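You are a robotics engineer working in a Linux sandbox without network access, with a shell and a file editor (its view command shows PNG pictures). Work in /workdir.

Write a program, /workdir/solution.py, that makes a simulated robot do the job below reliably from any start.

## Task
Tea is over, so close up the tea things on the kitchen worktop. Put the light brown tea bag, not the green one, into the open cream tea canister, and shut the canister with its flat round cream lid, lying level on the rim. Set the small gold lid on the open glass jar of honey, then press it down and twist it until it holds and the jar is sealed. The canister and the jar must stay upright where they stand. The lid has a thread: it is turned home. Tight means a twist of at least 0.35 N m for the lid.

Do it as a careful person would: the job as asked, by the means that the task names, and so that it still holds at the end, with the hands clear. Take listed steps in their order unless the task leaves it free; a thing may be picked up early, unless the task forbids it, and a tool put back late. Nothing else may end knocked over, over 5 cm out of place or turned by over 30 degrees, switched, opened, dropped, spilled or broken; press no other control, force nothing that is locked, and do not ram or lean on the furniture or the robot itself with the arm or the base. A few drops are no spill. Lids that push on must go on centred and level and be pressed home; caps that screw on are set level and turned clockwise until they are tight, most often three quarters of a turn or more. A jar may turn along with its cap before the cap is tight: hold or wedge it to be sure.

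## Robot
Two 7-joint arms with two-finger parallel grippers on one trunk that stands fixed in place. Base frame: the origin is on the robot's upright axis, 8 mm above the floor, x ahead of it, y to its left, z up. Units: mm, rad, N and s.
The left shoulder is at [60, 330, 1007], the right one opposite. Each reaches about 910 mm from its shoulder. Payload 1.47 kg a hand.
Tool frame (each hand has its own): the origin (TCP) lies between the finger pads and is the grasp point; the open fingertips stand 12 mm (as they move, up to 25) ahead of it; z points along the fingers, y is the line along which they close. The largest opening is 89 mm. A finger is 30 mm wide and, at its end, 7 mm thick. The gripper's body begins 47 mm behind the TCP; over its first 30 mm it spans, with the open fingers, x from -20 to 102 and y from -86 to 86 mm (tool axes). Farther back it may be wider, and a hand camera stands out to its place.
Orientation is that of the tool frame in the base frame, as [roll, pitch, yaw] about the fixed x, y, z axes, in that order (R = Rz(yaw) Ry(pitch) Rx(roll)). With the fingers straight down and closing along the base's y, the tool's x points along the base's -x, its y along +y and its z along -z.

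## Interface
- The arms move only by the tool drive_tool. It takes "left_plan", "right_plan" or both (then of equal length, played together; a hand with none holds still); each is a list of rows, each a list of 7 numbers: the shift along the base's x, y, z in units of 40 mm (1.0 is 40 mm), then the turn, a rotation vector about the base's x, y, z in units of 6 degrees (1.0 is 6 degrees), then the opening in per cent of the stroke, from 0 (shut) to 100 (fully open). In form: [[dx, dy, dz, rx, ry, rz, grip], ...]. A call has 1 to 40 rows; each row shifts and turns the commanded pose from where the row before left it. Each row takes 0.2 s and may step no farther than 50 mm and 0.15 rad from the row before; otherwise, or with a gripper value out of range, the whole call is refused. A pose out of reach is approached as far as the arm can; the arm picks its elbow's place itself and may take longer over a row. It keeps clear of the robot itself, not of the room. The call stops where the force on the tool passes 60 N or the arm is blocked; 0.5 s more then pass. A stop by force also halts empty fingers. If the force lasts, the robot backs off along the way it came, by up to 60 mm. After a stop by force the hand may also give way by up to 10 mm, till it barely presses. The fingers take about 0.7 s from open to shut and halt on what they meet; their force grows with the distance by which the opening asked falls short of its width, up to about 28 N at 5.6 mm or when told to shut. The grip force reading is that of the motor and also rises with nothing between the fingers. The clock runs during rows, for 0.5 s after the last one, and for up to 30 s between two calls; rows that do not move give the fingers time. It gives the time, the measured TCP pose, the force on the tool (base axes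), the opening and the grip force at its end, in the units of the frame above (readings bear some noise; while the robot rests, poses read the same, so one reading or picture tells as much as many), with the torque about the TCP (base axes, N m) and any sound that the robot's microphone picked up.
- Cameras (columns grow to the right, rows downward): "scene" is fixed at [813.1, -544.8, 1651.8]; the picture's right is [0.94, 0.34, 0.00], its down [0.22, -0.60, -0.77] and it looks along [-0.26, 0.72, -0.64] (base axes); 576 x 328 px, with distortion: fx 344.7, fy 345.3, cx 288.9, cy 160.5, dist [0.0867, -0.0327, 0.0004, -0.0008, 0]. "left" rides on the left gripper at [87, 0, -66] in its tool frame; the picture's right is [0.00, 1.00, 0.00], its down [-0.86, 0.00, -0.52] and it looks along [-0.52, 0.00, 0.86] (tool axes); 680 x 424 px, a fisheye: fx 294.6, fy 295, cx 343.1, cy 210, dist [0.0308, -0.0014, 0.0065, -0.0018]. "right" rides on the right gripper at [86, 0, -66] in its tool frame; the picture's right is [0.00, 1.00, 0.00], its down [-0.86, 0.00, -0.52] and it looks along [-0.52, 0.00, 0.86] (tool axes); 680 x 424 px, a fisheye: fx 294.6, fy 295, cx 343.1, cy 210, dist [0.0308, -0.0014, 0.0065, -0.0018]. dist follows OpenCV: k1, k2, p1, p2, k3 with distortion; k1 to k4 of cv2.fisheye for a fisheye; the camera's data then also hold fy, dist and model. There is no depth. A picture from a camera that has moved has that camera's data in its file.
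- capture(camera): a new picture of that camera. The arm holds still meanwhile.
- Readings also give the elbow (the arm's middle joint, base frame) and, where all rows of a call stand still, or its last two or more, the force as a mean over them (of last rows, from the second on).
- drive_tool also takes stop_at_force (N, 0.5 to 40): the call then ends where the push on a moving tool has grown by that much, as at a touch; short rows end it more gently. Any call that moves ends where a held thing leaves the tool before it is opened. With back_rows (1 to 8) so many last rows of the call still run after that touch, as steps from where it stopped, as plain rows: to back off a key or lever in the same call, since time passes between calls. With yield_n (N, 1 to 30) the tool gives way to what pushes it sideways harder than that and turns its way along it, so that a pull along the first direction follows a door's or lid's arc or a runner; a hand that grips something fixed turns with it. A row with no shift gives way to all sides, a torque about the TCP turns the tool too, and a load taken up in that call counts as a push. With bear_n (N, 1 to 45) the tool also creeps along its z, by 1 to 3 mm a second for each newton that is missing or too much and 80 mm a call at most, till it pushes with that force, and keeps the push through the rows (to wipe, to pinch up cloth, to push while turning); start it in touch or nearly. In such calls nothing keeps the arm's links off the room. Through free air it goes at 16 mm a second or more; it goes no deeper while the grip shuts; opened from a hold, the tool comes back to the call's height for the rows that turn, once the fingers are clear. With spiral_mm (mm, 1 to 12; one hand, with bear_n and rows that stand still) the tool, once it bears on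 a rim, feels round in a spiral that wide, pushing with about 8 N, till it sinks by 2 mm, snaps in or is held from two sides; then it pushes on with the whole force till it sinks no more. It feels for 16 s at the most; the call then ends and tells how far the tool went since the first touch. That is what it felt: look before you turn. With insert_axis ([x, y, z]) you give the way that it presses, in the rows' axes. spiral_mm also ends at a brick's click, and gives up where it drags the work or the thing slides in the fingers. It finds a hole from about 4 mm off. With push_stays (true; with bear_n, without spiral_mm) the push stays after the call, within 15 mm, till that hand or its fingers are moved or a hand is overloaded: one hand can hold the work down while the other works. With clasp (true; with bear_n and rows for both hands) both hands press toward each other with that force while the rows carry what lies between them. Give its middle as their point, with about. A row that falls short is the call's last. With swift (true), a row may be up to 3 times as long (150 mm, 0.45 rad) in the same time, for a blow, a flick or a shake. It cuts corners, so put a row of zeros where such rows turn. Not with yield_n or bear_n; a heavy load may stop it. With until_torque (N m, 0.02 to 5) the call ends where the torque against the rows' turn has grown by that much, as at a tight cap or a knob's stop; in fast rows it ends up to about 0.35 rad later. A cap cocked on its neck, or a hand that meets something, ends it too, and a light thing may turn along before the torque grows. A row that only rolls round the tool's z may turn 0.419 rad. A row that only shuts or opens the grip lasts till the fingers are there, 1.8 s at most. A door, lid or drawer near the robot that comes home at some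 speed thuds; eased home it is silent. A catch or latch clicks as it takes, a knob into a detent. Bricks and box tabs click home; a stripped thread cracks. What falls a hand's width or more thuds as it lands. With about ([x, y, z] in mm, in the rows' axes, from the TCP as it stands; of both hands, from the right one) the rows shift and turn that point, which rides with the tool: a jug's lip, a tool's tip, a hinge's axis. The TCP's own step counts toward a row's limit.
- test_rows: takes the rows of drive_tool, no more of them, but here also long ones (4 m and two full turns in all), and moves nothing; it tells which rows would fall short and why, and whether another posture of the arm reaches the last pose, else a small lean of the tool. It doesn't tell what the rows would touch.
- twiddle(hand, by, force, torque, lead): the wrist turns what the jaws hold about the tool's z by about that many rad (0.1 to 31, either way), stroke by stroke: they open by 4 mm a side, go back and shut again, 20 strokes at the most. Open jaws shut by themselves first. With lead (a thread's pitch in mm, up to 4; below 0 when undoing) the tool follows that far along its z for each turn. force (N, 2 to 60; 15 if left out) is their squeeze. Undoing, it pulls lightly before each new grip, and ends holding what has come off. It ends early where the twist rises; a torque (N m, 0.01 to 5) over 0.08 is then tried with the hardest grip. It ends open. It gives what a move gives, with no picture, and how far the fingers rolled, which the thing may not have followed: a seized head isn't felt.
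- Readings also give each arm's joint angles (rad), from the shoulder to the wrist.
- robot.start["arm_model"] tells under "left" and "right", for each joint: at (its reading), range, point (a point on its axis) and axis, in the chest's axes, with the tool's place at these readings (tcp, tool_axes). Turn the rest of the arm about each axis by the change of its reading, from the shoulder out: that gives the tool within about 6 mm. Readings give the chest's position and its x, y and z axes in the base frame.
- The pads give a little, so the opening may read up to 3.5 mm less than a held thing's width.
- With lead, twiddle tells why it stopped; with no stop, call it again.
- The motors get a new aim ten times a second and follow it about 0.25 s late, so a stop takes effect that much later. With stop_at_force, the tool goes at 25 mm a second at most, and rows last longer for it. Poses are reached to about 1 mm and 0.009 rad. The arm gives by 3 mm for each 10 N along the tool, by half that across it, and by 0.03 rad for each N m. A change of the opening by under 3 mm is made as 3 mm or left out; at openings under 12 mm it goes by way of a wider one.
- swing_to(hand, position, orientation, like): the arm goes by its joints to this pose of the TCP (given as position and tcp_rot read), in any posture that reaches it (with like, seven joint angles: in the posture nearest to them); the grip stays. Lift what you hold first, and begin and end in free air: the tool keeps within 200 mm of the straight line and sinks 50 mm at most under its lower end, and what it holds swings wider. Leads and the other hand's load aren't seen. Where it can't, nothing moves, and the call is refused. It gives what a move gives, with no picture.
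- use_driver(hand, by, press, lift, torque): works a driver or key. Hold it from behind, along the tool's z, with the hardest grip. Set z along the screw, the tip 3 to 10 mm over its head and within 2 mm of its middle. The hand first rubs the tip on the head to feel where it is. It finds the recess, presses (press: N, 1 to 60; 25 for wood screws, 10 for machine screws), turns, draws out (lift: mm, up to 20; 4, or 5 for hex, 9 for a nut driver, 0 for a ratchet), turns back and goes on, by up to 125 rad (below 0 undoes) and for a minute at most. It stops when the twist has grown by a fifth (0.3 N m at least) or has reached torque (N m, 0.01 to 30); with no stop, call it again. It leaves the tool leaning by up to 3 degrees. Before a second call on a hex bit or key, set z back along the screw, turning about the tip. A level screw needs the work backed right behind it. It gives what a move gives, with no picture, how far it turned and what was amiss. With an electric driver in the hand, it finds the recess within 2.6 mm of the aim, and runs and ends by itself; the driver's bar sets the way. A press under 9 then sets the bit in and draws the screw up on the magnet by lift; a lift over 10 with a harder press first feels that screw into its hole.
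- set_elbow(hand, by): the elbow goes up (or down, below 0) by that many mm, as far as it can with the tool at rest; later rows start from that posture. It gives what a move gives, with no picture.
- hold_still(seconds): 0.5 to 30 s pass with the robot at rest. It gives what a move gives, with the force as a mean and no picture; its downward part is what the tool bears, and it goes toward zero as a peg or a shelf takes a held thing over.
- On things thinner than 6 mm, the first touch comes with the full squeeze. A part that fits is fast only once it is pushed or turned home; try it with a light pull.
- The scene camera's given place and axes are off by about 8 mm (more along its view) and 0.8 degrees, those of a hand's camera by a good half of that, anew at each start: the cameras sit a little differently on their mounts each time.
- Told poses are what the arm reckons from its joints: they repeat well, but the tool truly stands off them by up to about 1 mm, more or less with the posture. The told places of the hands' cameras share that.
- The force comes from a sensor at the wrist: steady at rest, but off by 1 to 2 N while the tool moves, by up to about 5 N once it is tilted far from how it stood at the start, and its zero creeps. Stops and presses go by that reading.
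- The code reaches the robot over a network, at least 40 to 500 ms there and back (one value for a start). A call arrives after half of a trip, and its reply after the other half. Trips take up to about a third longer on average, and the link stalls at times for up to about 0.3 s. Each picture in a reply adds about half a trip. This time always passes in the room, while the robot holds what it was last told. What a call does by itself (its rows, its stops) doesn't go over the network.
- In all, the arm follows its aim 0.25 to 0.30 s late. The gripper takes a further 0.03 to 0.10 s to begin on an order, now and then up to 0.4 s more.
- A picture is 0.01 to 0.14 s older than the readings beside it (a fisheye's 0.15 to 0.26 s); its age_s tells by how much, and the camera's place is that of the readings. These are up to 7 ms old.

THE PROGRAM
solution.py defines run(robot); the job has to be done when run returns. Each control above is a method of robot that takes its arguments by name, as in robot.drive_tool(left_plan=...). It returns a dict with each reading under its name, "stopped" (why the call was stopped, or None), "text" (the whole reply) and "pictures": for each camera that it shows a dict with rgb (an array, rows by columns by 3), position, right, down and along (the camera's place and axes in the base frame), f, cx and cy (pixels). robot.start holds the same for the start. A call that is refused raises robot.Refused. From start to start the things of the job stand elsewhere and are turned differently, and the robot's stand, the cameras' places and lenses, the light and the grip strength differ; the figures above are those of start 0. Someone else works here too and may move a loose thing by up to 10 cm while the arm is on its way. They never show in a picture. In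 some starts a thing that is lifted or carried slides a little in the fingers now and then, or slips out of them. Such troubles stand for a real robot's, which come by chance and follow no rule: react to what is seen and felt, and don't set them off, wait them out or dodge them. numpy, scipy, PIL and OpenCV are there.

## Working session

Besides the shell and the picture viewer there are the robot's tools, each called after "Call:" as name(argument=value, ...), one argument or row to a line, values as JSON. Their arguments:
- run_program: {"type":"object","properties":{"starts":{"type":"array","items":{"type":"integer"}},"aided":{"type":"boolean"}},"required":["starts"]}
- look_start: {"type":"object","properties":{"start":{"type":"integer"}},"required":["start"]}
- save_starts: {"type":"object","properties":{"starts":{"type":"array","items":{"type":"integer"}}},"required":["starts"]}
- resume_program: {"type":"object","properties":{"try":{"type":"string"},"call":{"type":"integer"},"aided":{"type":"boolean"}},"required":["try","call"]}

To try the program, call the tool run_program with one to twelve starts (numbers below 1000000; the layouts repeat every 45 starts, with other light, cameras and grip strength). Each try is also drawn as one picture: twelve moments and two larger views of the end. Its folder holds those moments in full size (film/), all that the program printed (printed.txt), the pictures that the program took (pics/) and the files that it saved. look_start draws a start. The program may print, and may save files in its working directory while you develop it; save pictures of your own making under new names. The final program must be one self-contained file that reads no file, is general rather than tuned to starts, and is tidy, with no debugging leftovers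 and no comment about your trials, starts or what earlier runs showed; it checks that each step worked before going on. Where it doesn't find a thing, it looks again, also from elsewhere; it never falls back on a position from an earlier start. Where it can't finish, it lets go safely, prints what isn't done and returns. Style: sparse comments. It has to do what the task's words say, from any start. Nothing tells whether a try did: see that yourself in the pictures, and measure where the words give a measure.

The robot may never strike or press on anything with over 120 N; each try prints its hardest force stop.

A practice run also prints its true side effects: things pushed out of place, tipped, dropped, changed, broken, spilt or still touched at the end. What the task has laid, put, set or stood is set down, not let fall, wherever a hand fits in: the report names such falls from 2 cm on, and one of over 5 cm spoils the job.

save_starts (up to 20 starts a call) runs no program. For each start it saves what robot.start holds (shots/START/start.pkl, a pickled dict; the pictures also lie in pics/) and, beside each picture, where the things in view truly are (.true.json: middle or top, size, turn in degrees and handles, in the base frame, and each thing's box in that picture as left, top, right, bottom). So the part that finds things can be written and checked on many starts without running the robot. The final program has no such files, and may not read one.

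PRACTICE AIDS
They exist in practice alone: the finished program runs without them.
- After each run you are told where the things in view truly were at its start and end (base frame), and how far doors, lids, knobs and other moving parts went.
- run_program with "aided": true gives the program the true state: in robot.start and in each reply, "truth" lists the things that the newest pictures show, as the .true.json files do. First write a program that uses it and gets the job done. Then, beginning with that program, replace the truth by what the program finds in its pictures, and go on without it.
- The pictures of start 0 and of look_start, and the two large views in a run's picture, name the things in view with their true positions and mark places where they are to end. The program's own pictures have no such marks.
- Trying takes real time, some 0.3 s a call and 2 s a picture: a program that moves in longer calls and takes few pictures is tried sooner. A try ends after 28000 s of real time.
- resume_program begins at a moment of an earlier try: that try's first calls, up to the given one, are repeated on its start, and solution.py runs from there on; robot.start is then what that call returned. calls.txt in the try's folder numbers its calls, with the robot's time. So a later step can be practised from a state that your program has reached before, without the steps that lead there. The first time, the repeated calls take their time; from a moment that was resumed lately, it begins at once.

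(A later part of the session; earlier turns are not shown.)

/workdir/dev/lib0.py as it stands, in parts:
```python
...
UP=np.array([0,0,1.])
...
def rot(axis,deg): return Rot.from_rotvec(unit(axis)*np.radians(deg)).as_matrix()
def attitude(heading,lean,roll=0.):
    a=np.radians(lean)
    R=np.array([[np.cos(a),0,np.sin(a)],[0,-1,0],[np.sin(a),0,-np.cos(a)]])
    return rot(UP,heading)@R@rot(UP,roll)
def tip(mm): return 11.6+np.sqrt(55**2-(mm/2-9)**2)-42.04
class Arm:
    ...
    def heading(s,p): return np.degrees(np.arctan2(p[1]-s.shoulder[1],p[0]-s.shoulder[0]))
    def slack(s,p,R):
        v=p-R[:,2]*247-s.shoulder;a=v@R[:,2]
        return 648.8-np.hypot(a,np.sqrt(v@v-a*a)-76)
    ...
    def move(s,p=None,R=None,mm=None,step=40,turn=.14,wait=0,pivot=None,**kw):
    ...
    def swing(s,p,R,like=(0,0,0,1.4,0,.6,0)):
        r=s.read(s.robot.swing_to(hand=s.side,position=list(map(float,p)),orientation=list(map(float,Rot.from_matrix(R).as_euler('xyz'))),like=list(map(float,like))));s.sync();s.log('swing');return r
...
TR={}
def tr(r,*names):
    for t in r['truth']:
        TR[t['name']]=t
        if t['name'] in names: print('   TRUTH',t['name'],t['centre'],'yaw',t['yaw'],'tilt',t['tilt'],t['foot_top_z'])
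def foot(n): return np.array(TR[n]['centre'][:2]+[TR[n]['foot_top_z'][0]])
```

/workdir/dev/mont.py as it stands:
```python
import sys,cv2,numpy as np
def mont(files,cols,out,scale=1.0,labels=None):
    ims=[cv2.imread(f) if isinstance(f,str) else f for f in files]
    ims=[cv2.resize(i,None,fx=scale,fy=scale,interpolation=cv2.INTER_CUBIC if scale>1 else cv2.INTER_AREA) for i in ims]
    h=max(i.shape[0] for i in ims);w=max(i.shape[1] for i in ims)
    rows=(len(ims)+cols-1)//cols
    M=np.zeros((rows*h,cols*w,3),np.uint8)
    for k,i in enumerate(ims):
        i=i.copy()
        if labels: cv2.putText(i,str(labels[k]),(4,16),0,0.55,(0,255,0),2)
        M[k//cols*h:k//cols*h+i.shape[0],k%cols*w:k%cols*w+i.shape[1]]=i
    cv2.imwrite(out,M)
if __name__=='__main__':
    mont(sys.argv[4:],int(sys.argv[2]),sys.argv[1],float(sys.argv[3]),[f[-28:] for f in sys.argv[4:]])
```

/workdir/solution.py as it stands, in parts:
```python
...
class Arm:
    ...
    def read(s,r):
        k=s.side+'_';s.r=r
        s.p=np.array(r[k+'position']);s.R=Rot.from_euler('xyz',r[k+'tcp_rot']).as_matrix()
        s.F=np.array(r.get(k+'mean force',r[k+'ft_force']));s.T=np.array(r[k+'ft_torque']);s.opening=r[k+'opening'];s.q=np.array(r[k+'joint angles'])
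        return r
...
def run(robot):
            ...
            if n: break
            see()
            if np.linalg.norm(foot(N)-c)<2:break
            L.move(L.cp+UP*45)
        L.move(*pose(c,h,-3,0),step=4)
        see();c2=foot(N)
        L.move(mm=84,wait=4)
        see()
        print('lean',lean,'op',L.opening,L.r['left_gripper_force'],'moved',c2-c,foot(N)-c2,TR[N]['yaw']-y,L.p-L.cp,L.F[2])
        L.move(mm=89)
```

View /tmp/m.png

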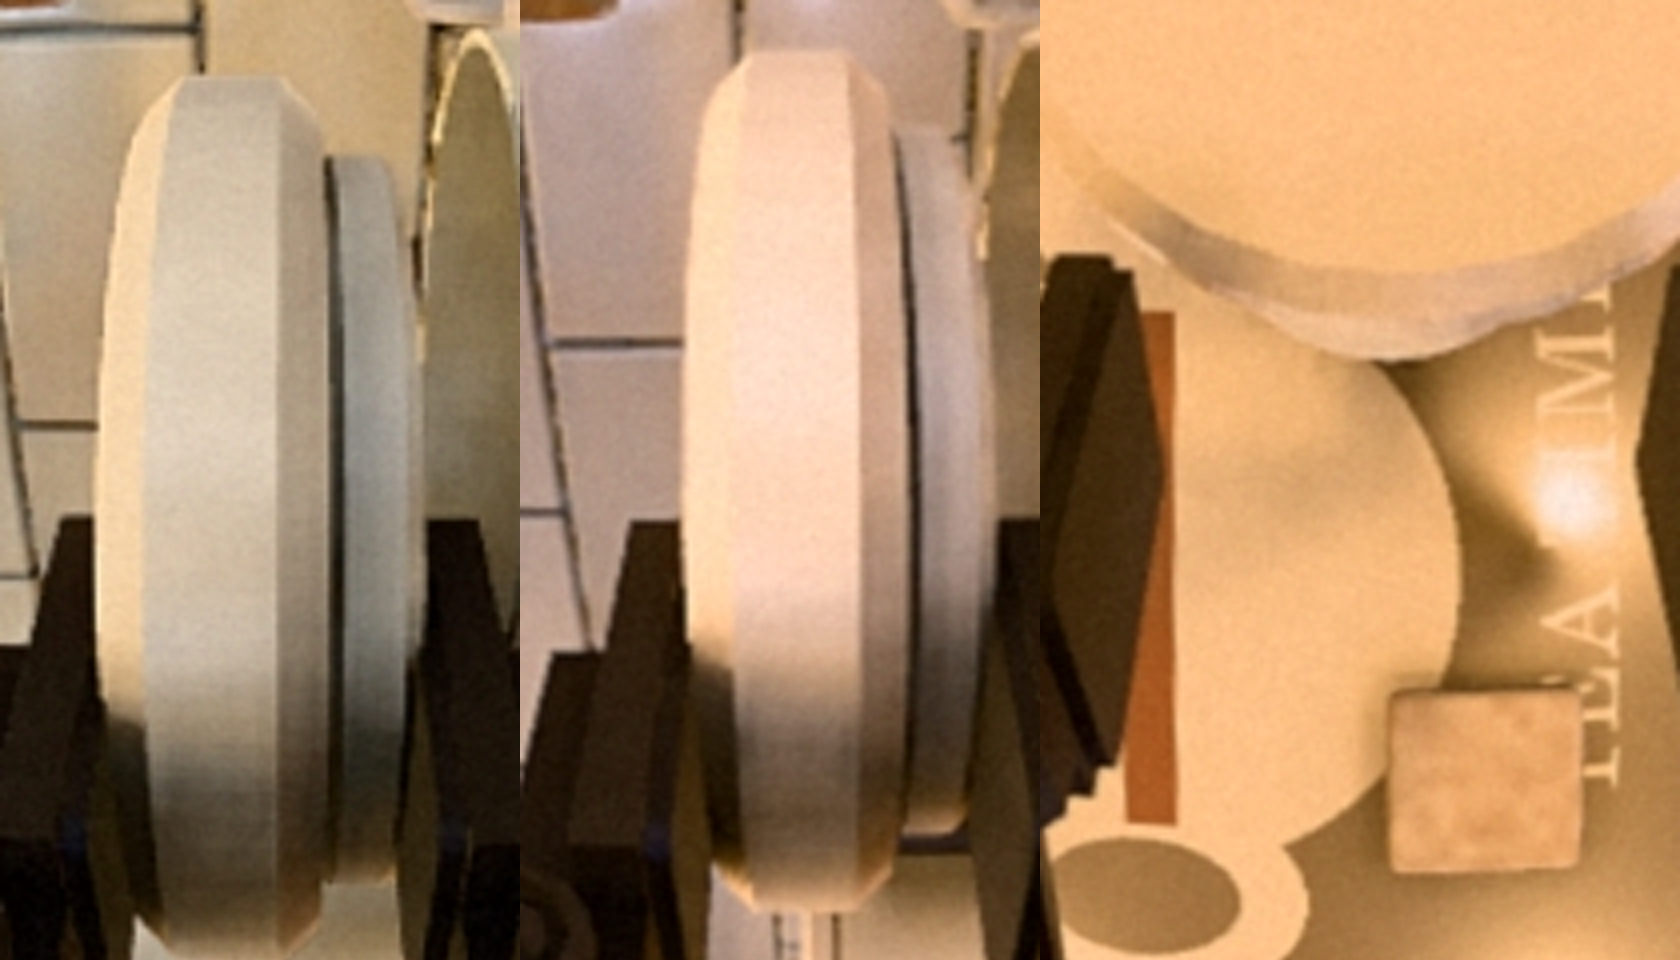

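```bash
cd /workdir; cat dev/lib0.py > solution.py; cat >> solution.py <<'EOF'
def run(robot):
    L=Arm(robot,'left');tr(robot.start);Arm.quiet=True
    r=L.swing(L.shoulder+[500,0,190],attitude(0,45))
    see=lambda *n:tr(robot.capture(camera='left'),*n)
    see()
    h=TR[N]['yaw']+7.5;K=rot(UP,h);d=K[:,0]
    def rep(tag):
        see();t=L.p+L.R@[0,sg*L.opening/2,tip(L.opening)]
        print(tag,'tip',K.T@(t-c),'lid',K.T@(np.array(TR[N]['centre'])-c),'tilt',TR[N]['tilt'],'F',L.F,'op',L.opening,L.r['left_gripper_force'],(L.r['stopped'] or '')[28:60])
    for n,(pitch,mm) in enumerate([(34,25.5),(37,26),(34,28)]):
        A=attitude(h,90-pitch,90);sg=-np.sign(A[2,1]);pv=np.array([0,sg*mm/2,tip(mm)])
        for k in range(3):
            c=foot(N);g=c-d*60+UP*5.8-A@pv
            L.move(g+UP*40,A,mm)
            L.move(g+UP*5,step=15)
            see()
            if np.linalg.norm(foot(N)-c)<2:break
            L.move(g+UP*40)
        L.move(g-UP*5,step=.5,stop_at_force=2)
        L.move(wait=2);rep('touch')
        L.move(L.cp+d*20,step=3,wait=2);rep('in')
        L.move(mm=0,wait=3);rep('shut')
        L.move(L.cp+UP*20+d*6,step=2,wait=2);rep('up20')
        L.move(L.cp+UP*40+d*14,step=3,wait=2);rep('up60')
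        if L.opening>10:
            if n==2:break
            L.move(L.cp-UP*40-d*14,attitude(h,90-pitch+0,90),step=3,stop_at_force=4)
        L.move(mm=45);L.move(L.cp-d*30+UP*10);see()
    if L.opening<20:
        L.move(L.cp+UP*150,step=20)
        A=attitude(h,85.5,90);pv=np.array([0,sg*9,tip(18)]);c=foot(C)+UP*135
        g=c-d*43+UP*7-A@pv
        L.move(g+UP*30,A,step=20,turn=.07);rep('over')
        m=L.p+L.R@(pv+[0,-sg*5,43]);print('offset',K.T@(np.array(TR[N]['centre'])-m))
        g-=(np.array(TR[N]['centre'])-m)*[1,1,0]
        L.move(g+UP*14)
        L.move(g-UP*3,step=1,stop_at_force=2);rep('set')
        L.move(L.cp+UP*3,mm=24,wait=2);rep('open')
        L.move(L.cp-d*20,step=2);rep('out');print(foot(C)-c)
EOF
```

```text
(no output)
```

Call:
run_program(
  starts=[2,4,7],
  aided=true,
)

```text
start 2: the program ran to its end; ended at 95 s after 62 calls; force stops 0; side effects: none; picture: runs/014_start2/film.png
truly, at the start (base frame, mm): breakfast tea bag middle [670.0, 242.0, 921.0], turned 3.0 degrees; tea canister middle [799.0, 268.0, 985.0], turned 3.0 degrees; tea canister lid middle [692.0, 393.0, 931.0], turned 3.0 degrees; clover honey jar middle [697.0, 23.0, 974.0], turned -70.0 degrees
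truly, at the end (base frame, mm): breakfast tea bag middle [672.0, 242.0, 921.0], turned 2.0 degrees; tea canister middle [805.0, 269.0, 985.0], turned 2.0 degrees; tea canister lid middle [805.0, 269.0, 1062.0], turned 0.0 degrees; clover honey jar middle [697.0, 23.0, 974.0], turned -70.0 degrees; small glass board middle [728.0, 335.0, 915.0], turned 2.0 degrees; white mug middle [975.0, 237.0, 997.0], turned -92.0 degrees; brown mug middle [978.0, 209.0, 1187.0], turned -67.0 degrees; mug tree middle [1027.0, 215.0, 1088.0], turned 3.0 degrees; grey mug middle [1045.0, 164.0, 1087.0], turned 8.0 degrees; kettle lid middle [977.0, 493.0, 1127.0], turned to -0.0 degrees (shut 0.0, open 82.0); cutlery unit right drawer middle [781.0, 463.0, 774.0], slid to 0.0 (shut 0.0, open 417.0); kettle middle [976.0, 521.0, 1026.0], turned 93.0 degrees; kettle base middle [978.0, 489.0, 924.0], turned 93.0 degrees; white jug middle [1033.0, -10.0, 1018.0], turned 83.0 degrees; large glass board middle [750.0, -155.0, 915.0], turned 3.0 degrees; lid middle [741.0, -175.0, 925.0], turned 3.0 degrees
truly, parts that move: cutlery unit right drawer slides from 0 (shut) to 417 (open) mm: 0 at the start, 0 to 0 on the way, 0 at the end; kettle lid turns from 0 (shut) to 82 (open) degrees: -0 at the start, -0 to -0 on the way, -0 at the end; cutlery unit left drawer slides from 0 (shut) to 417 (open) mm: 0 at the start, 0 to 0 on the way, 0 at the end
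swing l t 3.3 [ 559.7  330.5 1196.9] err [0. 0. 0.] F [-0.3 -0.1 -0.1] T [ 0.02 -0.05  0.01] op 88.8 0.1 
touch tip [-59.81   0.17   7.58] lid [ 0.  0. 13.] tilt 0 F [-0.16 -0.05  0.71] op 25.6 0.1 
in tip [-39.99  -0.37   7.43] lid [ 5.1   0.07 13.  ] tilt 0 F [-0.47 -0.23 -0.09] op 26.0 0.1 
shut tip [-38.1   -0.35  10.39] lid [ 8.05 -0.47 13.  ] tilt 1 F [-0.2  -0.24  0.43] op 19.5 26.0 
up20 tip [-31.93  -0.51  30.89] lid [13.15 -0.4  23.  ] tilt 13 F [-0.3  -0.01 -1.09] op 17.6 26.2 
up60 tip [-17.82  -0.07  70.59] lid [27.46 -0.   63.  ] tilt 13 F [-0.13  0.16 -1.12] op 17.6 26.9 
touch tip [-59.58  -0.16   6.84] lid [ 0.  0. 13.] tilt 0 F [-0.31 -0.23  0.44] op 25.6 0.1 
in tip [-40.27  -0.49   7.02] lid [ 3.93 -0.73 13.  ] tilt 0 F [-0.32 -0.13  0.36] op 25.6 0.1 
shut tip [-38.65  -0.52   8.73] lid [ 5.9  -1.09 13.  ] tilt 1 F [-0.28 -0.16  1.2 ] op 22.5 25.8 
up20 tip [-32.59  -0.44  28.91] lid [11.   -1.02 22.  ] tilt 15 F [-0.21 -0.18 -0.61] op 19.5 25.6 
up60 tip [-18.66   0.24  69.84] lid [24.33 -0.44 61.  ] tilt 18 F [-0.29 -0.2  -0.98] op 19.1 26.0 
touch tip [-60.95  -0.09   7.55] lid [ 0.  0. 13.] tilt 0 F [ 0.02 -0.08  0.56] op 28.3 0.1 
in tip [-41.45  -0.24   7.55] lid [ 3.13  0.44 13.  ] tilt 0 F [-0.25  0.1   0.  ] op 28.3 0.1 
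shut tip [-37.83  -0.47  12.17] lid [ 9.21  0.33 14.  ] tilt 1 F [-0.27  0.02  0.33] op 18.1 26.0 
up20 tip [-31.81  -0.7   32.01] lid [14.31  0.4  23.  ] tilt 14 F [-0.14  0.2  -0.98] op 16.4 26.5 
up60 tip [-18.04   0.1   73.01] lid [27.64  0.98 64.  ] tilt 14 F [-0.21  0.12 -1.17] op 16.4 26.0 
over tip [-44.5    0.27  39.43] lid [ 0.18  0.98 53.  ] tilt 14 F [ 0.4  0.3 -0.8] op 16.0 26.4 
offset [ 1.49  0.78 12.73]
set tip [-45.35  -0.08   6.07] lid [-0.8   1.17 20.  ] tilt 14 F [-0.3  0.1  0.7] op 16.0 25.8 
open tip [-46.26   0.03   4.58] lid [5.1  0.07 9.  ] tilt 4 F [-0.4   0.18 -0.24] op 24.4 0.2 
out tip [-66.58  -0.57   4.63] lid [5.1  0.07 9.  ] tilt 4 F [0.  0.2 0. ] op 24.4 0.1 
[   5.    1. -135.]

start 4: the program ran to its end; ended at 100 s after 62 calls; force stops 0; side effects: tea canister is still touched; tea canister lid is still touched; picture: runs/014_start4/film.png
truly, at the start (base frame, mm): breakfast tea bag middle [638.0, 115.0, 909.0], turned -2.0 degrees; tea canister middle [768.0, 131.0, 973.0], turned -2.0 degrees; tea canister lid middle [673.0, 264.0, 919.0], turned -2.0 degrees; clover honey jar middle [735.0, -198.0, 962.0], turned -52.0 degrees
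truly, at the end (base frame, mm): breakfast tea bag middle [638.0, 115.0, 909.0], turned -2.0 degrees; tea canister middle [749.0, 129.0, 973.0], turned -1.0 degrees; tea canister lid middle [750.0, 129.0, 1051.0], turned -4.0 degrees; clover honey jar middle [735.0, -198.0, 962.0], turned -52.0 degrees; small glass board middle [701.0, 203.0, 903.0], turned -2.0 degrees; white mug middle [942.0, 85.0, 985.0], turned -97.0 degrees; brown mug middle [942.0, 57.0, 1175.0], turned -72.0 degrees; mug tree middle [992.0, 59.0, 1076.0], turned -2.0 degrees; grey mug middle [1005.0, 6.0, 1075.0], turned 3.0 degrees; kettle lid middle [965.0, 339.0, 1115.0], turned to -0.0 degrees (shut 0.0, open 82.0); kettle middle [967.0, 367.0, 1015.0], turned 88.0 degrees; kettle base middle [965.0, 336.0, 912.0], turned 88.0 degrees; cutlery unit right drawer middle [806.0, 392.0, 763.0], slid to 0.0 (shut 0.0, open 417.0); desert magnet middle [543.0, -54.0, 701.0], turned -92.0 degrees; white jug middle [979.0, -167.0, 1006.0], turned 78.0 degrees; large glass board middle [684.0, -287.0, 903.0], turned -2.0 degrees
truly, parts that move: kettle lid turns from 0 (shut) to 82 (open) degrees: -0 at the start, -0 to -0 on the way, -0 at the end; cutlery unit right drawer slides from 0 (shut) to 417 (open) mm: 0 at the start, 0 to 0 on the way, 0 at the end
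swing l t 3.3 [ 560.6  330.4 1197.1] err [0. 0. 0.] F [ 0.   0.8 -0.1] T [-0.08 -0.01 -0.09] op 88.8 0.0 
touch tip [-60.64  -0.53   7.14] lid [ 0.  0. 13.] tilt 0 F [0.19 1.79 0.28] op 25.7 0.2 
in tip [-41.05  -0.05   7.07] lid [ 3.98 -0.38 13.  ] tilt 0 F [ 0.19  1.33 -0.25] op 25.7 0.0 
shut tip [-39.33  -0.07   9.57] lid [ 6.07  0.42 14.  ] tilt 1 F [0.22 1.31 0.27] op 20.0 27.8 
up20 tip [-33.61   0.42  30.08] lid [12.14  0.84 28.  ] tilt 8 F [-0.1   1.25 -0.59] op 18.9 27.8 
up60 tip [-19.74   0.4   69.88] lid [26.17  0.49 68.  ] tilt 8 F [ 0.34  1.23 -0.25] op 18.9 28.3 
touch tip [-61.34   0.02   6.46] lid [ 0.  0. 13.] tilt 0 F [0.56 1.31 0.4 ] op 25.7 0.0 
in tip [-41.39   0.57   6.46] lid [ 2.89 -1.28 13.  ] tilt 0 F [ 0.1   1.35 -0.29] op 25.7 0.1 
shut tip [-40.21   0.56   8.29] lid [ 3.98 -0.38 14.  ] tilt 1 F [0.09 1.34 0.76] op 22.4 27.9 
up20 tip [-34.22   0.95  28.36] lid [ 9.95 -0.96 25.  ] tilt 12 F [ 0.25  1.27 -0.62] op 20.0 27.7 
up60 tip [-20.52   1.34  69.06] lid [23.09 -0.21 66.  ] tilt 12 F [ 0.09  0.98 -0.32] op 20.0 27.8 
touch tip [-61.76   0.99   7.38] lid [ 0.  0. 13.] tilt 0 F [0.37 1.27 0.65] op 27.5 0.1 
in tip [-42.69   1.15   6.73] lid [ 2.09  0.8  13.  ] tilt 0 F [ 0.28  1.12 -0.19] op 28.1 0.1 
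shut tip [-40.07   1.04  10.44] lid [ 6.07  0.42 14.  ] tilt 2 F [0.19 1.15 0.2 ] op 19.7 28.3 
up20 tip [-34.03   1.39  30.81] lid [12.14  0.84 29.  ] tilt 8 F [ 0.23  1.36 -0.4 ] op 18.4 27.7 
up60 tip [-20.63   1.8   70.91] lid [25.27  1.59 69.  ] tilt 8 F [ 0.44  1.34 -0.53] op 18.4 28.2 
over tip [-46.16   2.11  37.31] lid [-4.98  0.48 58.  ] tilt 21 F [ 1.   1.7 -0.8] op 18.4 27.7 
offset [-2.09 -1.7  18.87]
set tip [-44.39   3.85   6.51] lid [-2.7   3.27 27.  ] tilt 21 F [1.2 1.6 0.6] op 18.4 27.6 ): the force on the tool changed
open tip [-44.36   4.03   6.95] lid [ 2.09  0.8  12.  ] tilt 9 F [0.85 1.88 1.07] op 24.0 0.1 
out tip [-64.97   2.9    7.12] lid [-18.11  -0.27  10.  ] tilt 6 F [1.1 1.5 0. ] op 24.0 0.0 
[ -19.   -2. -135.]

start 7: the program ran to its end; ended at 87 s after 62 calls; force stops 0; side effects: tea canister is still touched; tea canister lid does not stay where it was left; picture: runs/014_start7/film.png
truly, at the start (base frame, mm): breakfast tea bag middle [676.0, 275.0, 925.0], turned 4.0 degrees; tea canister middle [804.0, 304.0, 989.0], turned 4.0 degrees; tea canister lid middle [695.0, 427.0, 934.0], turned 4.0 degrees; clover honey jar middle [677.0, 48.0, 978.0], turned -59.0 degrees
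truly, at the end (base frame, mm): breakfast tea bag middle [676.0, 275.0, 925.0], turned 4.0 degrees; tea canister middle [784.0, 301.0, 989.0], turned 4.0 degrees; tea canister lid middle [786.0, 301.0, 1064.0], turned 2.0 degrees; clover honey jar middle [677.0, 48.0, 978.0], turned -59.0 degrees; small glass board middle [729.0, 369.0, 919.0], turned 4.0 degrees; white mug middle [981.0, 277.0, 1001.0], turned -91.0 degrees; brown mug middle [984.0, 249.0, 1191.0], turned -66.0 degrees; mug tree middle [1034.0, 256.0, 1091.0], turned 4.0 degrees; grey mug middle [1052.0, 205.0, 1091.0], turned 9.0 degrees; cutlery unit right drawer middle [784.0, 477.0, 778.0], slid to 0.0 (shut 0.0, open 417.0); kettle lid middle [978.0, 532.0, 1131.0], turned to -0.0 degrees (shut 0.0, open 82.0); kettle middle [976.0, 560.0, 1030.0], turned 94.0 degrees; kettle base middle [979.0, 529.0, 928.0], turned 94.0 degrees; white jug middle [1044.0, 31.0, 1021.0], turned 84.0 degrees; large glass board middle [763.0, -120.0, 919.0], turned 4.0 degrees
truly, parts that move: cutlery unit right drawer slides from 0 (shut) to 417 (open) mm: 0 at the start, 0 to 0 on the way, 0 at the end; kettle lid turns from 0 (shut) to 82 (open) degrees: -0 at the start, -0 to -0 on the way, -0 at the end; cutlery unit left drawer slides from 0 (shut) to 417 (open) mm: 0 at the start, 0 to 0 on the way, 0 at the end
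swing l t 3.2 [ 559.8  330.5 1197. ] err [0. 0. 0.] F [-0.1  0.1 -0.1] T [-0.03  0.03  0.02] op 88.9 0.1 
touch tip [-59.88  -1.43   8.04] lid [ 0.  0. 13.] tilt 0 F [-0.12  0.01  0.35] op 25.9 0.1 
in tip [-39.98  -0.89   8.14] lid [ 5.1  -0.02 13.  ] tilt 0 F [-0.19 -0.21 -0.14] op 25.9 0.2 
shut tip [-37.68  -0.81  11.24] lid [ 9.02 -0.81 14.  ] tilt 1 F [-0.44 -0.11  0.59] op 18.9 28.2 
up20 tip [-31.29  -1.1   31.01] lid [14.12 -0.83 23.  ] tilt 14 F [-0.09 -0.05 -1.17] op 16.8 28.0 
up60 tip [-17.79  -0.46  71.61] lid [27.65  0.5  62.  ] tilt 16 F [-0.24  0.13 -1.46] op 16.8 28.3 
touch tip [-59.82  -1.01   7.21] lid [ 0.  0. 13.] tilt 0 F [-0.16  0.18  0.56] op 25.5 0.0 
in tip [-39.68  -0.71   7.1 ] lid [ 4.12  0.18 13.  ] tilt 0 F [-0.25 -0.09  0.2 ] op 25.5 0.1 
shut tip [-38.41  -0.96   9.6 ] lid [ 6.08 -0.22 15.  ] tilt 1 F [-0.27 -0.05  1.3 ] op 22.4 27.8 
up20 tip [-32.29  -1.24  29.38] lid [11.18 -0.23 23.  ] tilt 15 F [-0.26 -0.06 -0.5 ] op 19.6 28.4 
up60 tip [-18.96  -0.95  69.65] lid [23.54  0.31 59.  ] tilt 21 F [-0.15 -0.14 -1.23] op 18.9 28.0 
touch tip [-60.24  -1.01   7.93] lid [ 0.  0. 13.] tilt 0 F [ 0.09 -0.04  0.62] op 28.0 0.1 
in tip [-40.25  -0.29   8.1 ] lid [ 4.32  1.16 13.  ] tilt 0 F [-0.57 -0.11  0.2 ] op 28.0 0.1 
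shut tip [-37.41  -0.01  12.02] lid [ 9.42  1.15 15.  ] tilt 2 F [-0.36  0.13  0.56] op 19.2 28.1 
up20 tip [-31.56  -0.38  31.81] lid [14.52  1.13 23.  ] tilt 15 F [-0.16  0.12 -1.19] op 16.8 28.1 
up60 tip [-17.66  -0.86  72.72] lid [27.65  0.5  64.  ] tilt 16 F [-0.18  0.09 -1.2 ] op 16.8 27.4 
over tip [-44.47  -0.79  38.81] lid [ 0.  0. 52.] tilt 13 F [-0.4 -0.2 -1.3] op 16.4 28.1 
offset [ 1.27  0.96 12.37]
set tip [-44.83  -0.97   7.01] lid [ 0.  0. 21.] tilt 13 F [-0.3  0.1  0.1] op 16.4 28.4 ): the force on the tool changed
open tip [-46.08  -1.55   6.77] lid [1.18 0.78 8.  ] tilt 4 F [ 0.03 -0.19  1.28] op 23.1 0.1 
out tip [-65.97  -0.97   7.17] lid [-18.24   0.65   8.  ] tilt 4 F [ 0.2 -0.3  1.5] op 23.1 0.1 
[ -20.   -3. -135.]
```

```bash
cd /workdir; cat dev/lib0.py > solution.py; cat >> solution.py <<'EOF'
def run(robot):
    L=Arm(robot,'left');tr(robot.start);Arm.quiet=True
    r=L.swing(L.shoulder+[500,0,190],attitude(0,45))
    see=lambda *n:tr(robot.capture(camera='left'),*n)
    see()
    h=TR[B]['yaw'];pv=np.array([-12,0,tip(45)])
    A=attitude(h,35)
    for k in range(3):
        c=foot(B);g=c+UP*3-A@pv
        L.move(g+UP*30-A[:,2]*60,A,62);L.move(g+UP*15);see()
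        if np.linalg.norm(foot(B)-c)<2:break
    L.move(g-UP*6,step=1,stop_at_force=2);print('touch',L.p-g)
    L.move(L.cp+UP*2.5)
    for mm in [46,42,38]:
        L.move(mm=mm,wait=2);print(mm,L.opening,L.r['left_gripper_force'],L.F)
    L.move(L.cp+UP*160-rot(UP,h)[:,0]*20,step=20);see(B)
    lean=next(a for a in range(20,70,3) if L.slack(foot(C)+UP*130,attitude(L.heading(foot(C)),a))>8)
    A=attitude(L.heading(foot(C)),lean);g=foot(C)+UP*135-A@pv
    L.move(g+UP*25,A,step=20);see(B,C)
    L.move(g-UP*22,step=5,stop_at_force=2);see(B,C)
    L.move(mm=50,wait=3);L.move(g+UP*40,step=10);see(B,C)
    L.move(L.shoulder+[500,0,190],attitude(0,45));see()
    h=TR[N]['yaw']+7.5;K=rot(UP,h);d=K[:,0]
    def rep(tag):
        see();t=L.p+L.R@[0,sg*L.opening/2,tip(L.opening)]
        print(tag,'tip',K.T@(t-c),'lid',K.T@(np.array(TR[N]['centre'])-c),'tilt',TR[N]['tilt'],'can',(K.T@(foot(C)-c))[:2],'F',L.F,'op',L.opening,(L.r['stopped'] or '')[28:40])
    pitch,mm=34,27
    A=attitude(h,90-pitch,-90);sg=-np.sign(A[2,1]);pv=np.array([0,sg*mm/2,tip(mm)])
    for k in range(3):
        c=foot(N);g=c-d*60+UP*5.8-A@pv
        L.move(g+UP*40,A,mm)
        L.move(g+UP*5,step=15)
        see()
        if np.linalg.norm(foot(N)-c)<2:break
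        L.move(g+UP*40)
    L.move(g-UP*5,step=.5,stop_at_force=2)
    L.move(L.cp+d*20,step=3)
    L.move(mm=0,wait=3)
    L.move(L.cp+UP*30+d*9,step=2)
    L.move(L.cp+UP*150,step=20);rep('up')
    h=L.heading(foot(C));K=rot(UP,h);d=K[:,0]
    A=attitude(h,90-34+TR[N]['tilt']-3,-90);pv=np.array([0,sg*9,tip(18)]);c=foot(C)+UP*135
    g=c-d*45+UP*5-A@pv
    L.move(g+UP*30,A,step=20,turn=.07);rep('over');c=foot(C)+UP*135
    g+=(c+d*.7-np.array(TR[N]['centre']))*[1,1,0]
    L.move(g+UP*14)
    L.move(g-UP*5,step=1,stop_at_force=3);rep('set')
    L.move(mm=30,wait=2);rep('open')
    L.move(L.cp-d*20,step=4);L.move(L.cp+UP*40,mm=14)
    A=attitude(h,45,-90);pv=np.array([0,sg*14,tip(14)]);c=foot(C)+UP*135
    for x in [-25,25,0]:
        g=c+d*x+UP*18-A@pv
        L.move(g+UP*14,A)
        L.move(g-UP*5,step=1,stop_at_force=3);rep('touch')
        L.move(L.cp-UP*12,step=2,wait=2);rep('press')
        L.move(g+UP*14)
    L.move(L.cp+UP*50-d*50);rep('end')
EOF
```

```text
(no output)
```

Call:
run_program(
  starts=[2,5,6],
  aided=true,
)

```text
start 2: the program ran to its end; ended at 119 s after 71 calls; force stops 0; side effects: none; picture: runs/015_start2/film.png
truly, at the start (base frame, mm): breakfast tea bag middle [670.0, 242.0, 921.0], turned 3.0 degrees; tea canister middle [799.0, 268.0, 985.0], turned 3.0 degrees; tea canister lid middle [692.0, 393.0, 931.0], turned 3.0 degrees; clover honey jar middle [697.0, 23.0, 974.0], turned -70.0 degrees
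truly, at the end (base frame, mm): tea canister middle [804.0, 262.0, 985.0], turned 3.0 degrees; tea canister lid middle [716.0, 377.0, 931.0], turned -16.0 degrees; clover honey jar middle [697.0, 23.0, 974.0], turned -70.0 degrees; brown mug middle [978.0, 209.0, 1187.0], turned -67.0 degrees; small glass board middle [735.0, 334.0, 915.0], turned 2.0 degrees; white mug middle [975.0, 237.0, 997.0], turned -92.0 degrees; kettle lid middle [977.0, 493.0, 1127.0], turned to -0.0 degrees (shut 0.0, open 82.0); grey mug middle [1045.0, 164.0, 1087.0], turned 8.0 degrees; mug tree middle [1027.0, 215.0, 1088.0], turned 3.0 degrees; kettle middle [976.0, 521.0, 1026.0], turned 93.0 degrees; kettle base middle [978.0, 489.0, 924.0], turned 93.0 degrees; white jug middle [1033.0, -10.0, 1018.0], turned 83.0 degrees; cutlery unit right drawer middle [781.0, 463.0, 774.0], slid to 0.0 (shut 0.0, open 417.0)
truly, parts that move: cutlery unit right drawer slides from 0 (shut) to 417 (open) mm: 0 at the start, 0 to 0 on the way, 0 at the end; kettle lid turns from 0 (shut) to 82 (open) degrees: -0 at the start, -0 to -0 on the way, -0 at the end; cutlery unit left drawer slides from 0 (shut) to 417 (open) mm: 0 at the start, 0 to 0 on the way, 0 at the end
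swing l t 3.3 [ 559.7  330.5 1196.9] err [0. 0. 0.] F [-0.3 -0.1 -0.1] T [ 0.02 -0.05  0.01] op 88.8 0.1 
touch [ 0.39 -0.53 -2.92]
46 46.0 0.4 [-0.21 -0.09  0.27]
42 42.4 3.3 [-0.36 -0.03  0.77]
38 39.9 7.7 [-0.34 -0.05  1.59]
   TRUTH breakfast tea bag [702.0, 225.0, 1081.0] yaw 3.0 tilt 0 [1077.0, 1084.0]
   TRUTH breakfast tea bag [790.0, 263.0, 1077.0] yaw -4.0 tilt 14 [1068.0, 1085.0]
   TRUTH tea canister [799.0, 268.0, 985.0] yaw 3.0 tilt 0 [918.0, 1053.0]
   TRUTH breakfast tea bag [790.0, 263.0, 1030.0] yaw -4.0 tilt 14 [1021.0, 1039.0]
   TRUTH tea canister [799.0, 268.0, 985.0] yaw 3.0 tilt 0 [918.0, 1053.0]
   TRUTH breakfast tea bag [789.0, 263.0, 925.0] yaw -5.0 tilt 0 [922.0, 929.0]
   TRUTH tea canister [797.0, 263.0, 985.0] yaw 3.0 tilt 0 [918.0, 1053.0]
up tip [-33.36  -2.48 199.19] lid [ 15.77 -19.19  13.  ] tilt 0 can [  81.34 -148.31] F [-0.2  0.4 -0.4] op 0.0 
over tip [-49.15  -3.71  43.26] lid [ -98.1   106.51 -122.  ] tilt 0 can [0. 0.] F [-0.2  0.3  0. ] op 0.0 
set tip [  50.46 -110.57    8.33] lid [ -98.1   106.51 -122.  ] tilt 0 can [0. 0.] F [-0.1  0.1 -0.3] op 0.0 
open tip [  41.82 -111.73   -3.72] lid [ -98.1   106.51 -122.  ] tilt 0 can [0. 0.] F [-0.23  0.03 -0.09] op 30.0 
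touch tip [-28.24  -4.8   19.02] lid [ -98.1   106.51 -122.  ] tilt 0 can [0. 0.] F [-0.3  0.   0. ] op 14.1 
press tip [-28.39  -4.81   6.49] lid [ -98.1   106.51 -122.  ] tilt 0 can [0. 0.] F [-0.17  0.18 -0.1 ] op 14.1 
touch tip [21.25 -4.7  19.32] lid [ -98.1   106.51 -122.  ] tilt 0 can [0. 0.] F [-0.3  0.2 -0.3] op 14.1 
press tip [21.08 -4.41  6.59] lid [ -98.1   106.51 -122.  ] tilt 0 can [0. 0.] F [-0.17  0.25 -0.07] op 14.1 
touch tip [-3.84 -4.47 18.58] lid [ -98.1   106.51 -122.  ] tilt 0 can [0. 0.] F [-0.2  0.   0. ] op 14.1 
press tip [-4.11 -4.8   6.78] lid [ -98.1   106.51 -122.  ] tilt 0 can [0. 0.] F [-0.26  0.14 -0.34] op 14.1 
end tip [-53.11  -5.66  87.79] lid [ -98.1   106.51 -122.  ] tilt 0 can [0. 0.] F [-0.3 -0.1 -0.4] op 14.1

start 5: the program ran to its end; ended at 99 s after 62 calls; force stops 0; side effects: none; picture: runs/015_start5/film.png
truly, at the start (base frame, mm): breakfast tea bag middle [735.0, 125.0, 916.0], turned -5.0 degrees; tea canister middle [866.0, 132.0, 980.0], turned -5.0 degrees; tea canister lid middle [779.0, 271.0, 926.0], turned -5.0 degrees; clover honey jar middle [761.0, -197.0, 969.0], turned -45.0 degrees
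truly, at the end (base frame, mm): tea canister middle [886.0, 128.0, 980.0], turned -6.0 degrees; tea canister lid middle [887.0, 128.0, 1058.0], turned -21.0 degrees; clover honey jar middle [761.0, -197.0, 969.0], turned -45.0 degrees; small glass board middle [806.0, 209.0, 910.0], turned -6.0 degrees; brown mug middle [1035.0, 48.0, 1182.0], turned -75.0 degrees; white mug middle [1036.0, 76.0, 992.0], turned -100.0 degrees; kettle lid middle [1075.0, 329.0, 1123.0], turned to -0.0 degrees (shut 0.0, open 82.0); grey mug middle [1095.0, -6.0, 1082.0], turned 0.0 degrees; mug tree middle [1085.0, 47.0, 1083.0], turned -5.0 degrees; kettle middle [1078.0, 357.0, 1022.0], turned 85.0 degrees; kettle base middle [1075.0, 325.0, 919.0], turned 85.0 degrees; cutlery unit right drawer middle [878.0, 335.0, 770.0], slid to 0.0 (shut 0.0, open 417.0)
truly, parts that move: cutlery unit right drawer slides from 0 (shut) to 417 (open) mm: 0 at the start, 0 to 0 on the way, 0 at the end; kettle lid turns from 0 (shut) to 82 (open) degrees: -0 at the start, -0 to -0 on the way, -0 at the end; cutlery unit left drawer slides from 0 (shut) to 417 (open) mm: 0 at the start, 0 to 0 on the way, 0 at the end
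swing l t 3.1 [ 559.9  330.  1197.1] err [0. 0. 0.] F [-0.3 -0.1  0.1] T [ 0.05 -0.05  0.01] op 88.8 0.1 
touch [ 0.18 -0.49 -1.82]
46 46.0 0.1 [-0.57  0.09 -0.16]
42 42.4 0.8 [-0.48  0.1   0.28]
38 37.6 5.1 [-0.31  0.05  1.49]
   TRUTH breakfast tea bag [771.0, 172.0, 1075.0] yaw -5.0 tilt 0 [1072.0, 1079.0]
   TRUTH breakfast tea bag [867.0, 133.0, 1073.0] yaw -14.0 tilt 6 [1067.0, 1079.0]
   TRUTH tea canister [866.0, 132.0, 980.0] yaw -5.0 tilt 0 [913.0, 1048.0]
   TRUTH breakfast tea bag [867.0, 132.0, 1026.0] yaw -14.0 tilt 6 [1020.0, 1032.0]
   TRUTH tea canister [866.0, 132.0, 980.0] yaw -5.0 tilt 0 [913.0, 1048.0]
   TRUTH breakfast tea bag [867.0, 133.0, 920.0] yaw -13.0 tilt 0 [917.0, 924.0]
   TRUTH tea canister [866.0, 132.0, 980.0] yaw -5.0 tilt 0 [913.0, 1048.0]
up tip [-27.56   0.18 187.25] lid [ 18.94  -1.83 181.  ] tilt 10 can [  82.85 -142.75] F [-0.3  0.1 -1. ] op 16.4 
over tip [-44.73  -0.83  36.37] lid [ 2.66 -2.44 35.  ] tilt 3 can [0. 0.] F [-0.4  0.  -1.5] op 16.4 
set tip [-45.99   2.33  10.51] lid [ 0.73  1.21 10.  ] tilt 3 can [0.97 0.24] F [ 0.  -0.1  0.4] op 16.4 ): the force
open tip [-49.2    2.3    4.74] lid [ 0.73  1.21 10.  ] tilt 3 can [0.97 0.24] F [-0.03 -0.15  0.01] op 29.6 
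touch tip [-19.58   0.26  30.37] lid [ 0.  0. 10.] tilt 3 can [-0.97 -0.24] F [-0.4 -0.5  0.9] op 13.2 ): the force
press tip [-20.12   0.91  22.02] lid [ 6.07  0.46 10.  ] tilt 3 can [6.07 0.46] F [-1.08  0.37  4.19] op 14.0 
touch tip [17.99  0.77 28.7 ] lid [ 6.07  0.46 10.  ] tilt 3 can [5.09 0.22] F [-0.7 -0.2  1. ] op 13.2 ): the force
press tip [17.28  0.35 20.34] lid [12.13  0.91 10.  ] tilt 3 can [11.4 -0.3] F [-1.29  0.07  4.06] op 14.0 
touch tip [-7.23  0.57 30.07] lid [11.16  0.68 10.  ] tilt 3 can [11.4 -0.3] F [-0.3 -0.2  0.8] op 13.2 ): the force
press tip [-7.85  1.22 21.64] lid [17.23  1.13 10.  ] tilt 3 can [17.46  0.16] F [-1.17  0.01  4.25] op 14.0 
end tip [-57.31   0.78  86.45] lid [18.43  0.4  10.  ] tilt 3 can [17.46  0.16] F [-0.3  0.  -0.1] op 13.6

start 6: the program ran to its end; ended at 109 s after 71 calls; force stops 0; side effects: none; picture: runs/015_start6/film.png
truly, at the start (base frame, mm): breakfast tea bag middle [644.0, 131.0, 928.0], turned 4.0 degrees; tea canister middle [772.0, 160.0, 992.0], turned 4.0 degrees; tea canister lid middle [663.0, 283.0, 937.0], turned 4.0 degrees; clover honey jar middle [660.0, -177.0, 981.0], turned -32.0 degrees
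truly, at the end (base frame, mm): tea canister middle [782.0, 160.0, 992.0], turned 3.0 degrees; tea canister lid middle [680.0, 286.0, 937.0], turned 4.0 degrees; clover honey jar middle [660.0, -177.0, 981.0], turned -32.0 degrees; brown mug middle [953.0, 105.0, 1194.0], turned -66.0 degrees; small glass board middle [708.0, 226.0, 922.0], turned 3.0 degrees; white mug middle [949.0, 133.0, 1004.0], turned -91.0 degrees; kettle lid middle [946.0, 389.0, 1134.0], turned to -0.0 degrees (shut 0.0, open 82.0); grey mug middle [1021.0, 62.0, 1094.0], turned 9.0 degrees; mug tree middle [1002.0, 112.0, 1094.0], turned 4.0 degrees; kettle middle [944.0, 417.0, 1033.0], turned 94.0 degrees; kettle base middle [947.0, 385.0, 931.0], turned 94.0 degrees; coffee canister middle [988.0, -48.0, 1452.0], turned -86.0 degrees; white jug middle [1013.0, -113.0, 1024.0], turned 84.0 degrees; cutlery unit right drawer middle [748.0, 389.0, 781.0], slid to 0.0 (shut 0.0, open 417.0)
truly, parts that move: kettle lid turns from 0 (shut) to 82 (open) degrees: -0 at the start, -0 to -0 on the way, -0 at the end; cutlery unit right drawer slides from 0 (shut) to 417 (open) mm: 0 at the start, 0 to 0 on the way, 0 at the end
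swing l t 3.1 [ 559.8  330.2 1197.4] err [0. 0. 0.] F [ 0.1 -0.7  1.6] T [0.07 0.19 0.05] op 88.8 0.0 
touch [ 1.28 -0.07 -2.62]
46 46.0 0.0 [ 0.24 -0.54  1.57]
42 40.4 4.9 [ 0.31 -0.26  2.54]
38 40.4 4.5 [ 0.4  -0.03  3.14]
   TRUTH breakfast tea bag [588.0, 187.0, 1088.0] yaw 4.0 tilt 0 [1085.0, 1092.0]
   TRUTH breakfast tea bag [765.0, 160.0, 1086.0] yaw -12.0 tilt 14 [1077.0, 1095.0]
   TRUTH tea canister [772.0, 160.0, 992.0] yaw 4.0 tilt 0 [924.0, 1059.0]
   TRUTH breakfast tea bag [765.0, 161.0, 1038.0] yaw -12.0 tilt 14 [1029.0, 1047.0]
   TRUTH tea canister [772.0, 160.0, 992.0] yaw 4.0 tilt 0 [924.0, 1059.0]
   TRUTH breakfast tea bag [764.0, 161.0, 932.0] yaw -14.0 tilt 0 [928.0, 935.0]
   TRUTH tea canister [772.0, 160.0, 992.0] yaw 4.0 tilt 0 [924.0, 1059.0]
up tip [-37.33   3.98 180.47] lid [10.2  -0.03 13.  ] tilt 0 can [  85.03 -143.84] F [-0.3 -0.8  2.2] op 0.0 
over tip [-39.96  -0.34  42.78] lid [-128.16   99.27 -122.  ] tilt 0 can [0. 0.] F [ 0.3 -1.3  1.5] op 0.0 
set tip [ 88.37 -98.64   7.36] lid [-128.16   99.27 -122.  ] tilt 0 can [0. 0.] F [ 0.2 -1.2  1.5] op 0.0 
open tip [ 79.74 -98.52  -4.67] lid [-128.16   99.27 -122.  ] tilt 0 can [0. 0.] F [ 0.25 -1.18  1.56] op 30.0 
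touch tip [-19.62   0.19  18.31] lid [-128.16   99.27 -122.  ] tilt 0 can [0. 0.] F [ 0.3 -0.9  1.4] op 14.0 
press tip [-20.56   0.28   5.91] lid [-128.16   99.27 -122.  ] tilt 0 can [0. 0.] F [ 0.25 -1.09  1.31] op 14.0 
touch tip [29.6   0.17 18.11] lid [-128.16   99.27 -122.  ] tilt 0 can [0. 0.] F [ 0.2 -0.8  1.3] op 14.0 
press tip [29.81  0.12  6.41] lid [-128.16   99.27 -122.  ] tilt 0 can [0. 0.] F [ 0.42 -1.03  1.3 ] op 14.0 
touch tip [ 5.07  0.05 17.41] lid [-128.16   99.27 -122.  ] tilt 0 can [0. 0.] F [ 0.3 -1.1  1.3] op 14.0 
press tip [ 4.49 -0.09  6.41] lid [-128.16   99.27 -122.  ] tilt 0 can [0. 0.] F [ 0.29 -1.08  1.29] op 14.0 
end tip [-45.82   0.38  86.44] lid [-128.16   99.27 -122.  ] tilt 0 can [0. 0.] F [ 0.1 -1.   0.6] op 14.0
```

```bash
cd /workdir; f=($(ls runs/015_start5/pics/*_left.png)); g=($(ls runs/015_start6/pics/*_left.png)); h=($(ls runs/015_start2/pics/*_left.png)); python3 dev/mont.py /tmp/m.png 3 0.85 ${f[-12]} ${f[-11]} ${f[-10]} ${f[-9]} ${f[-7]} ${f[-6]} ${g[-12]} ${h[-12]} ${f[-14]}; grep -n "" runs/015_start6/calls.txt | sed -n 38,52p | cut -c1-220
```

```text
38:38 55.0 s drive_tool
39:39 56.7 s drive_tool
40:40 58.2 s drive_tool
41:41 60.5 s drive_tool
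42:42 60.6 s capture
43:43 63.1 s drive_tool
44:44 63.2 s capture
45:45 65.8 s drive_tool
46:46 70.3 s drive_tool
47:47 70.4 s capture
48:48 72.3 s drive_tool
49:49 72.4 s capture
50:50 75.0 s drive_tool
51:51 76.4 s drive_tool
52:52 78.7 s drive_tool
```

View /tmp/m.png

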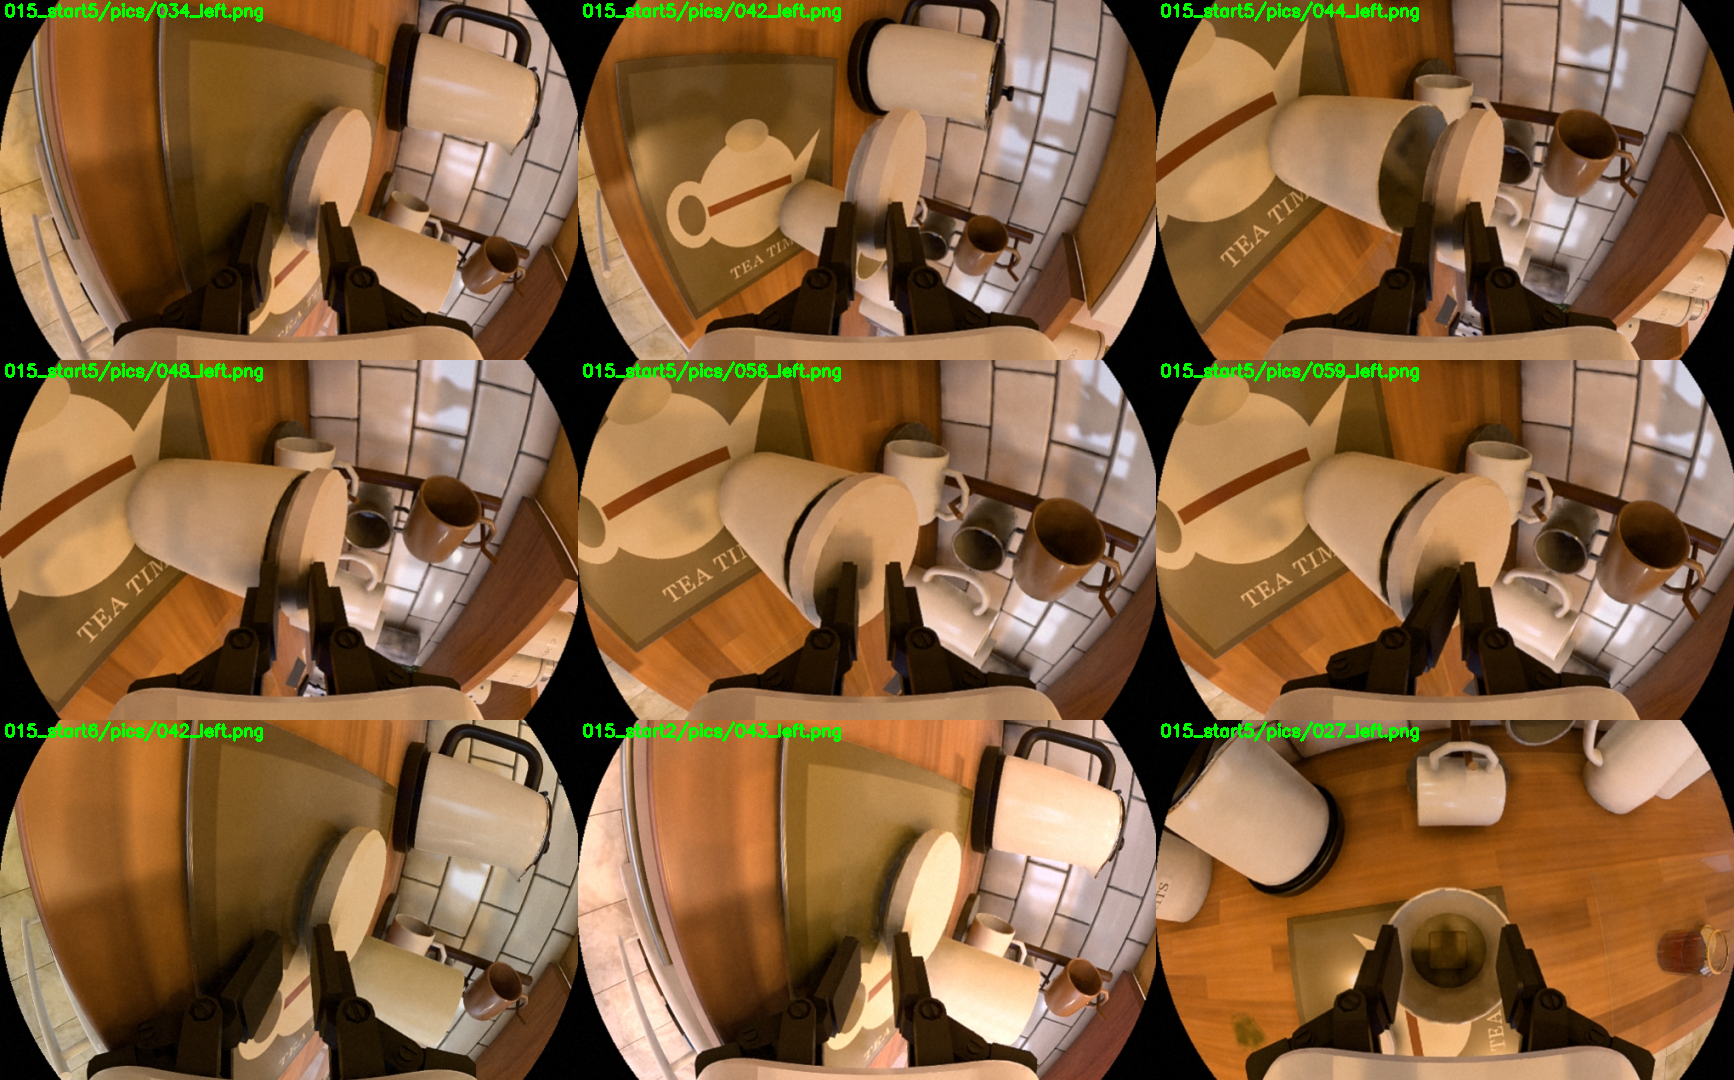

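```bash
cd /workdir; python3 - <<'EOF'
s=open('solution.py').read()
a=s.index("    h=TR[B]['yaw']");b=s.index("    h=TR[N]['yaw']+7.5")
s=s[:a]+s[b:]
s=s.replace("pitch,mm=34,27","pitch,mm=36,28")
s=s.replace("""    L.move(g-UP*5,step=.5,stop_at_force=2)
    L.move(L.cp+d*20,step=3)
    L.move(mm=0,wait=3)
""","""    L.move(g-UP*5,step=.5,stop_at_force=2);rep('touch');print(L.cp-L.p,L.r['stopped'][-120:])
    L.move(L.cp+d*20,step=3);rep('in')
    L.move(mm=0,wait=3)
""")
s=s.replace("UP*40,mm=14","UP*40,mm=0").replace("[0,sg*14,tip(14)]","[0,sg*7,tip(0)]").replace("L.cp-UP*12","L.cp-UP*(8 if x else 20)").replace("[-25,25,0]","[-25,0]")
open('solution.py','w').write(s)
EOF
```

```text
(no output)
```

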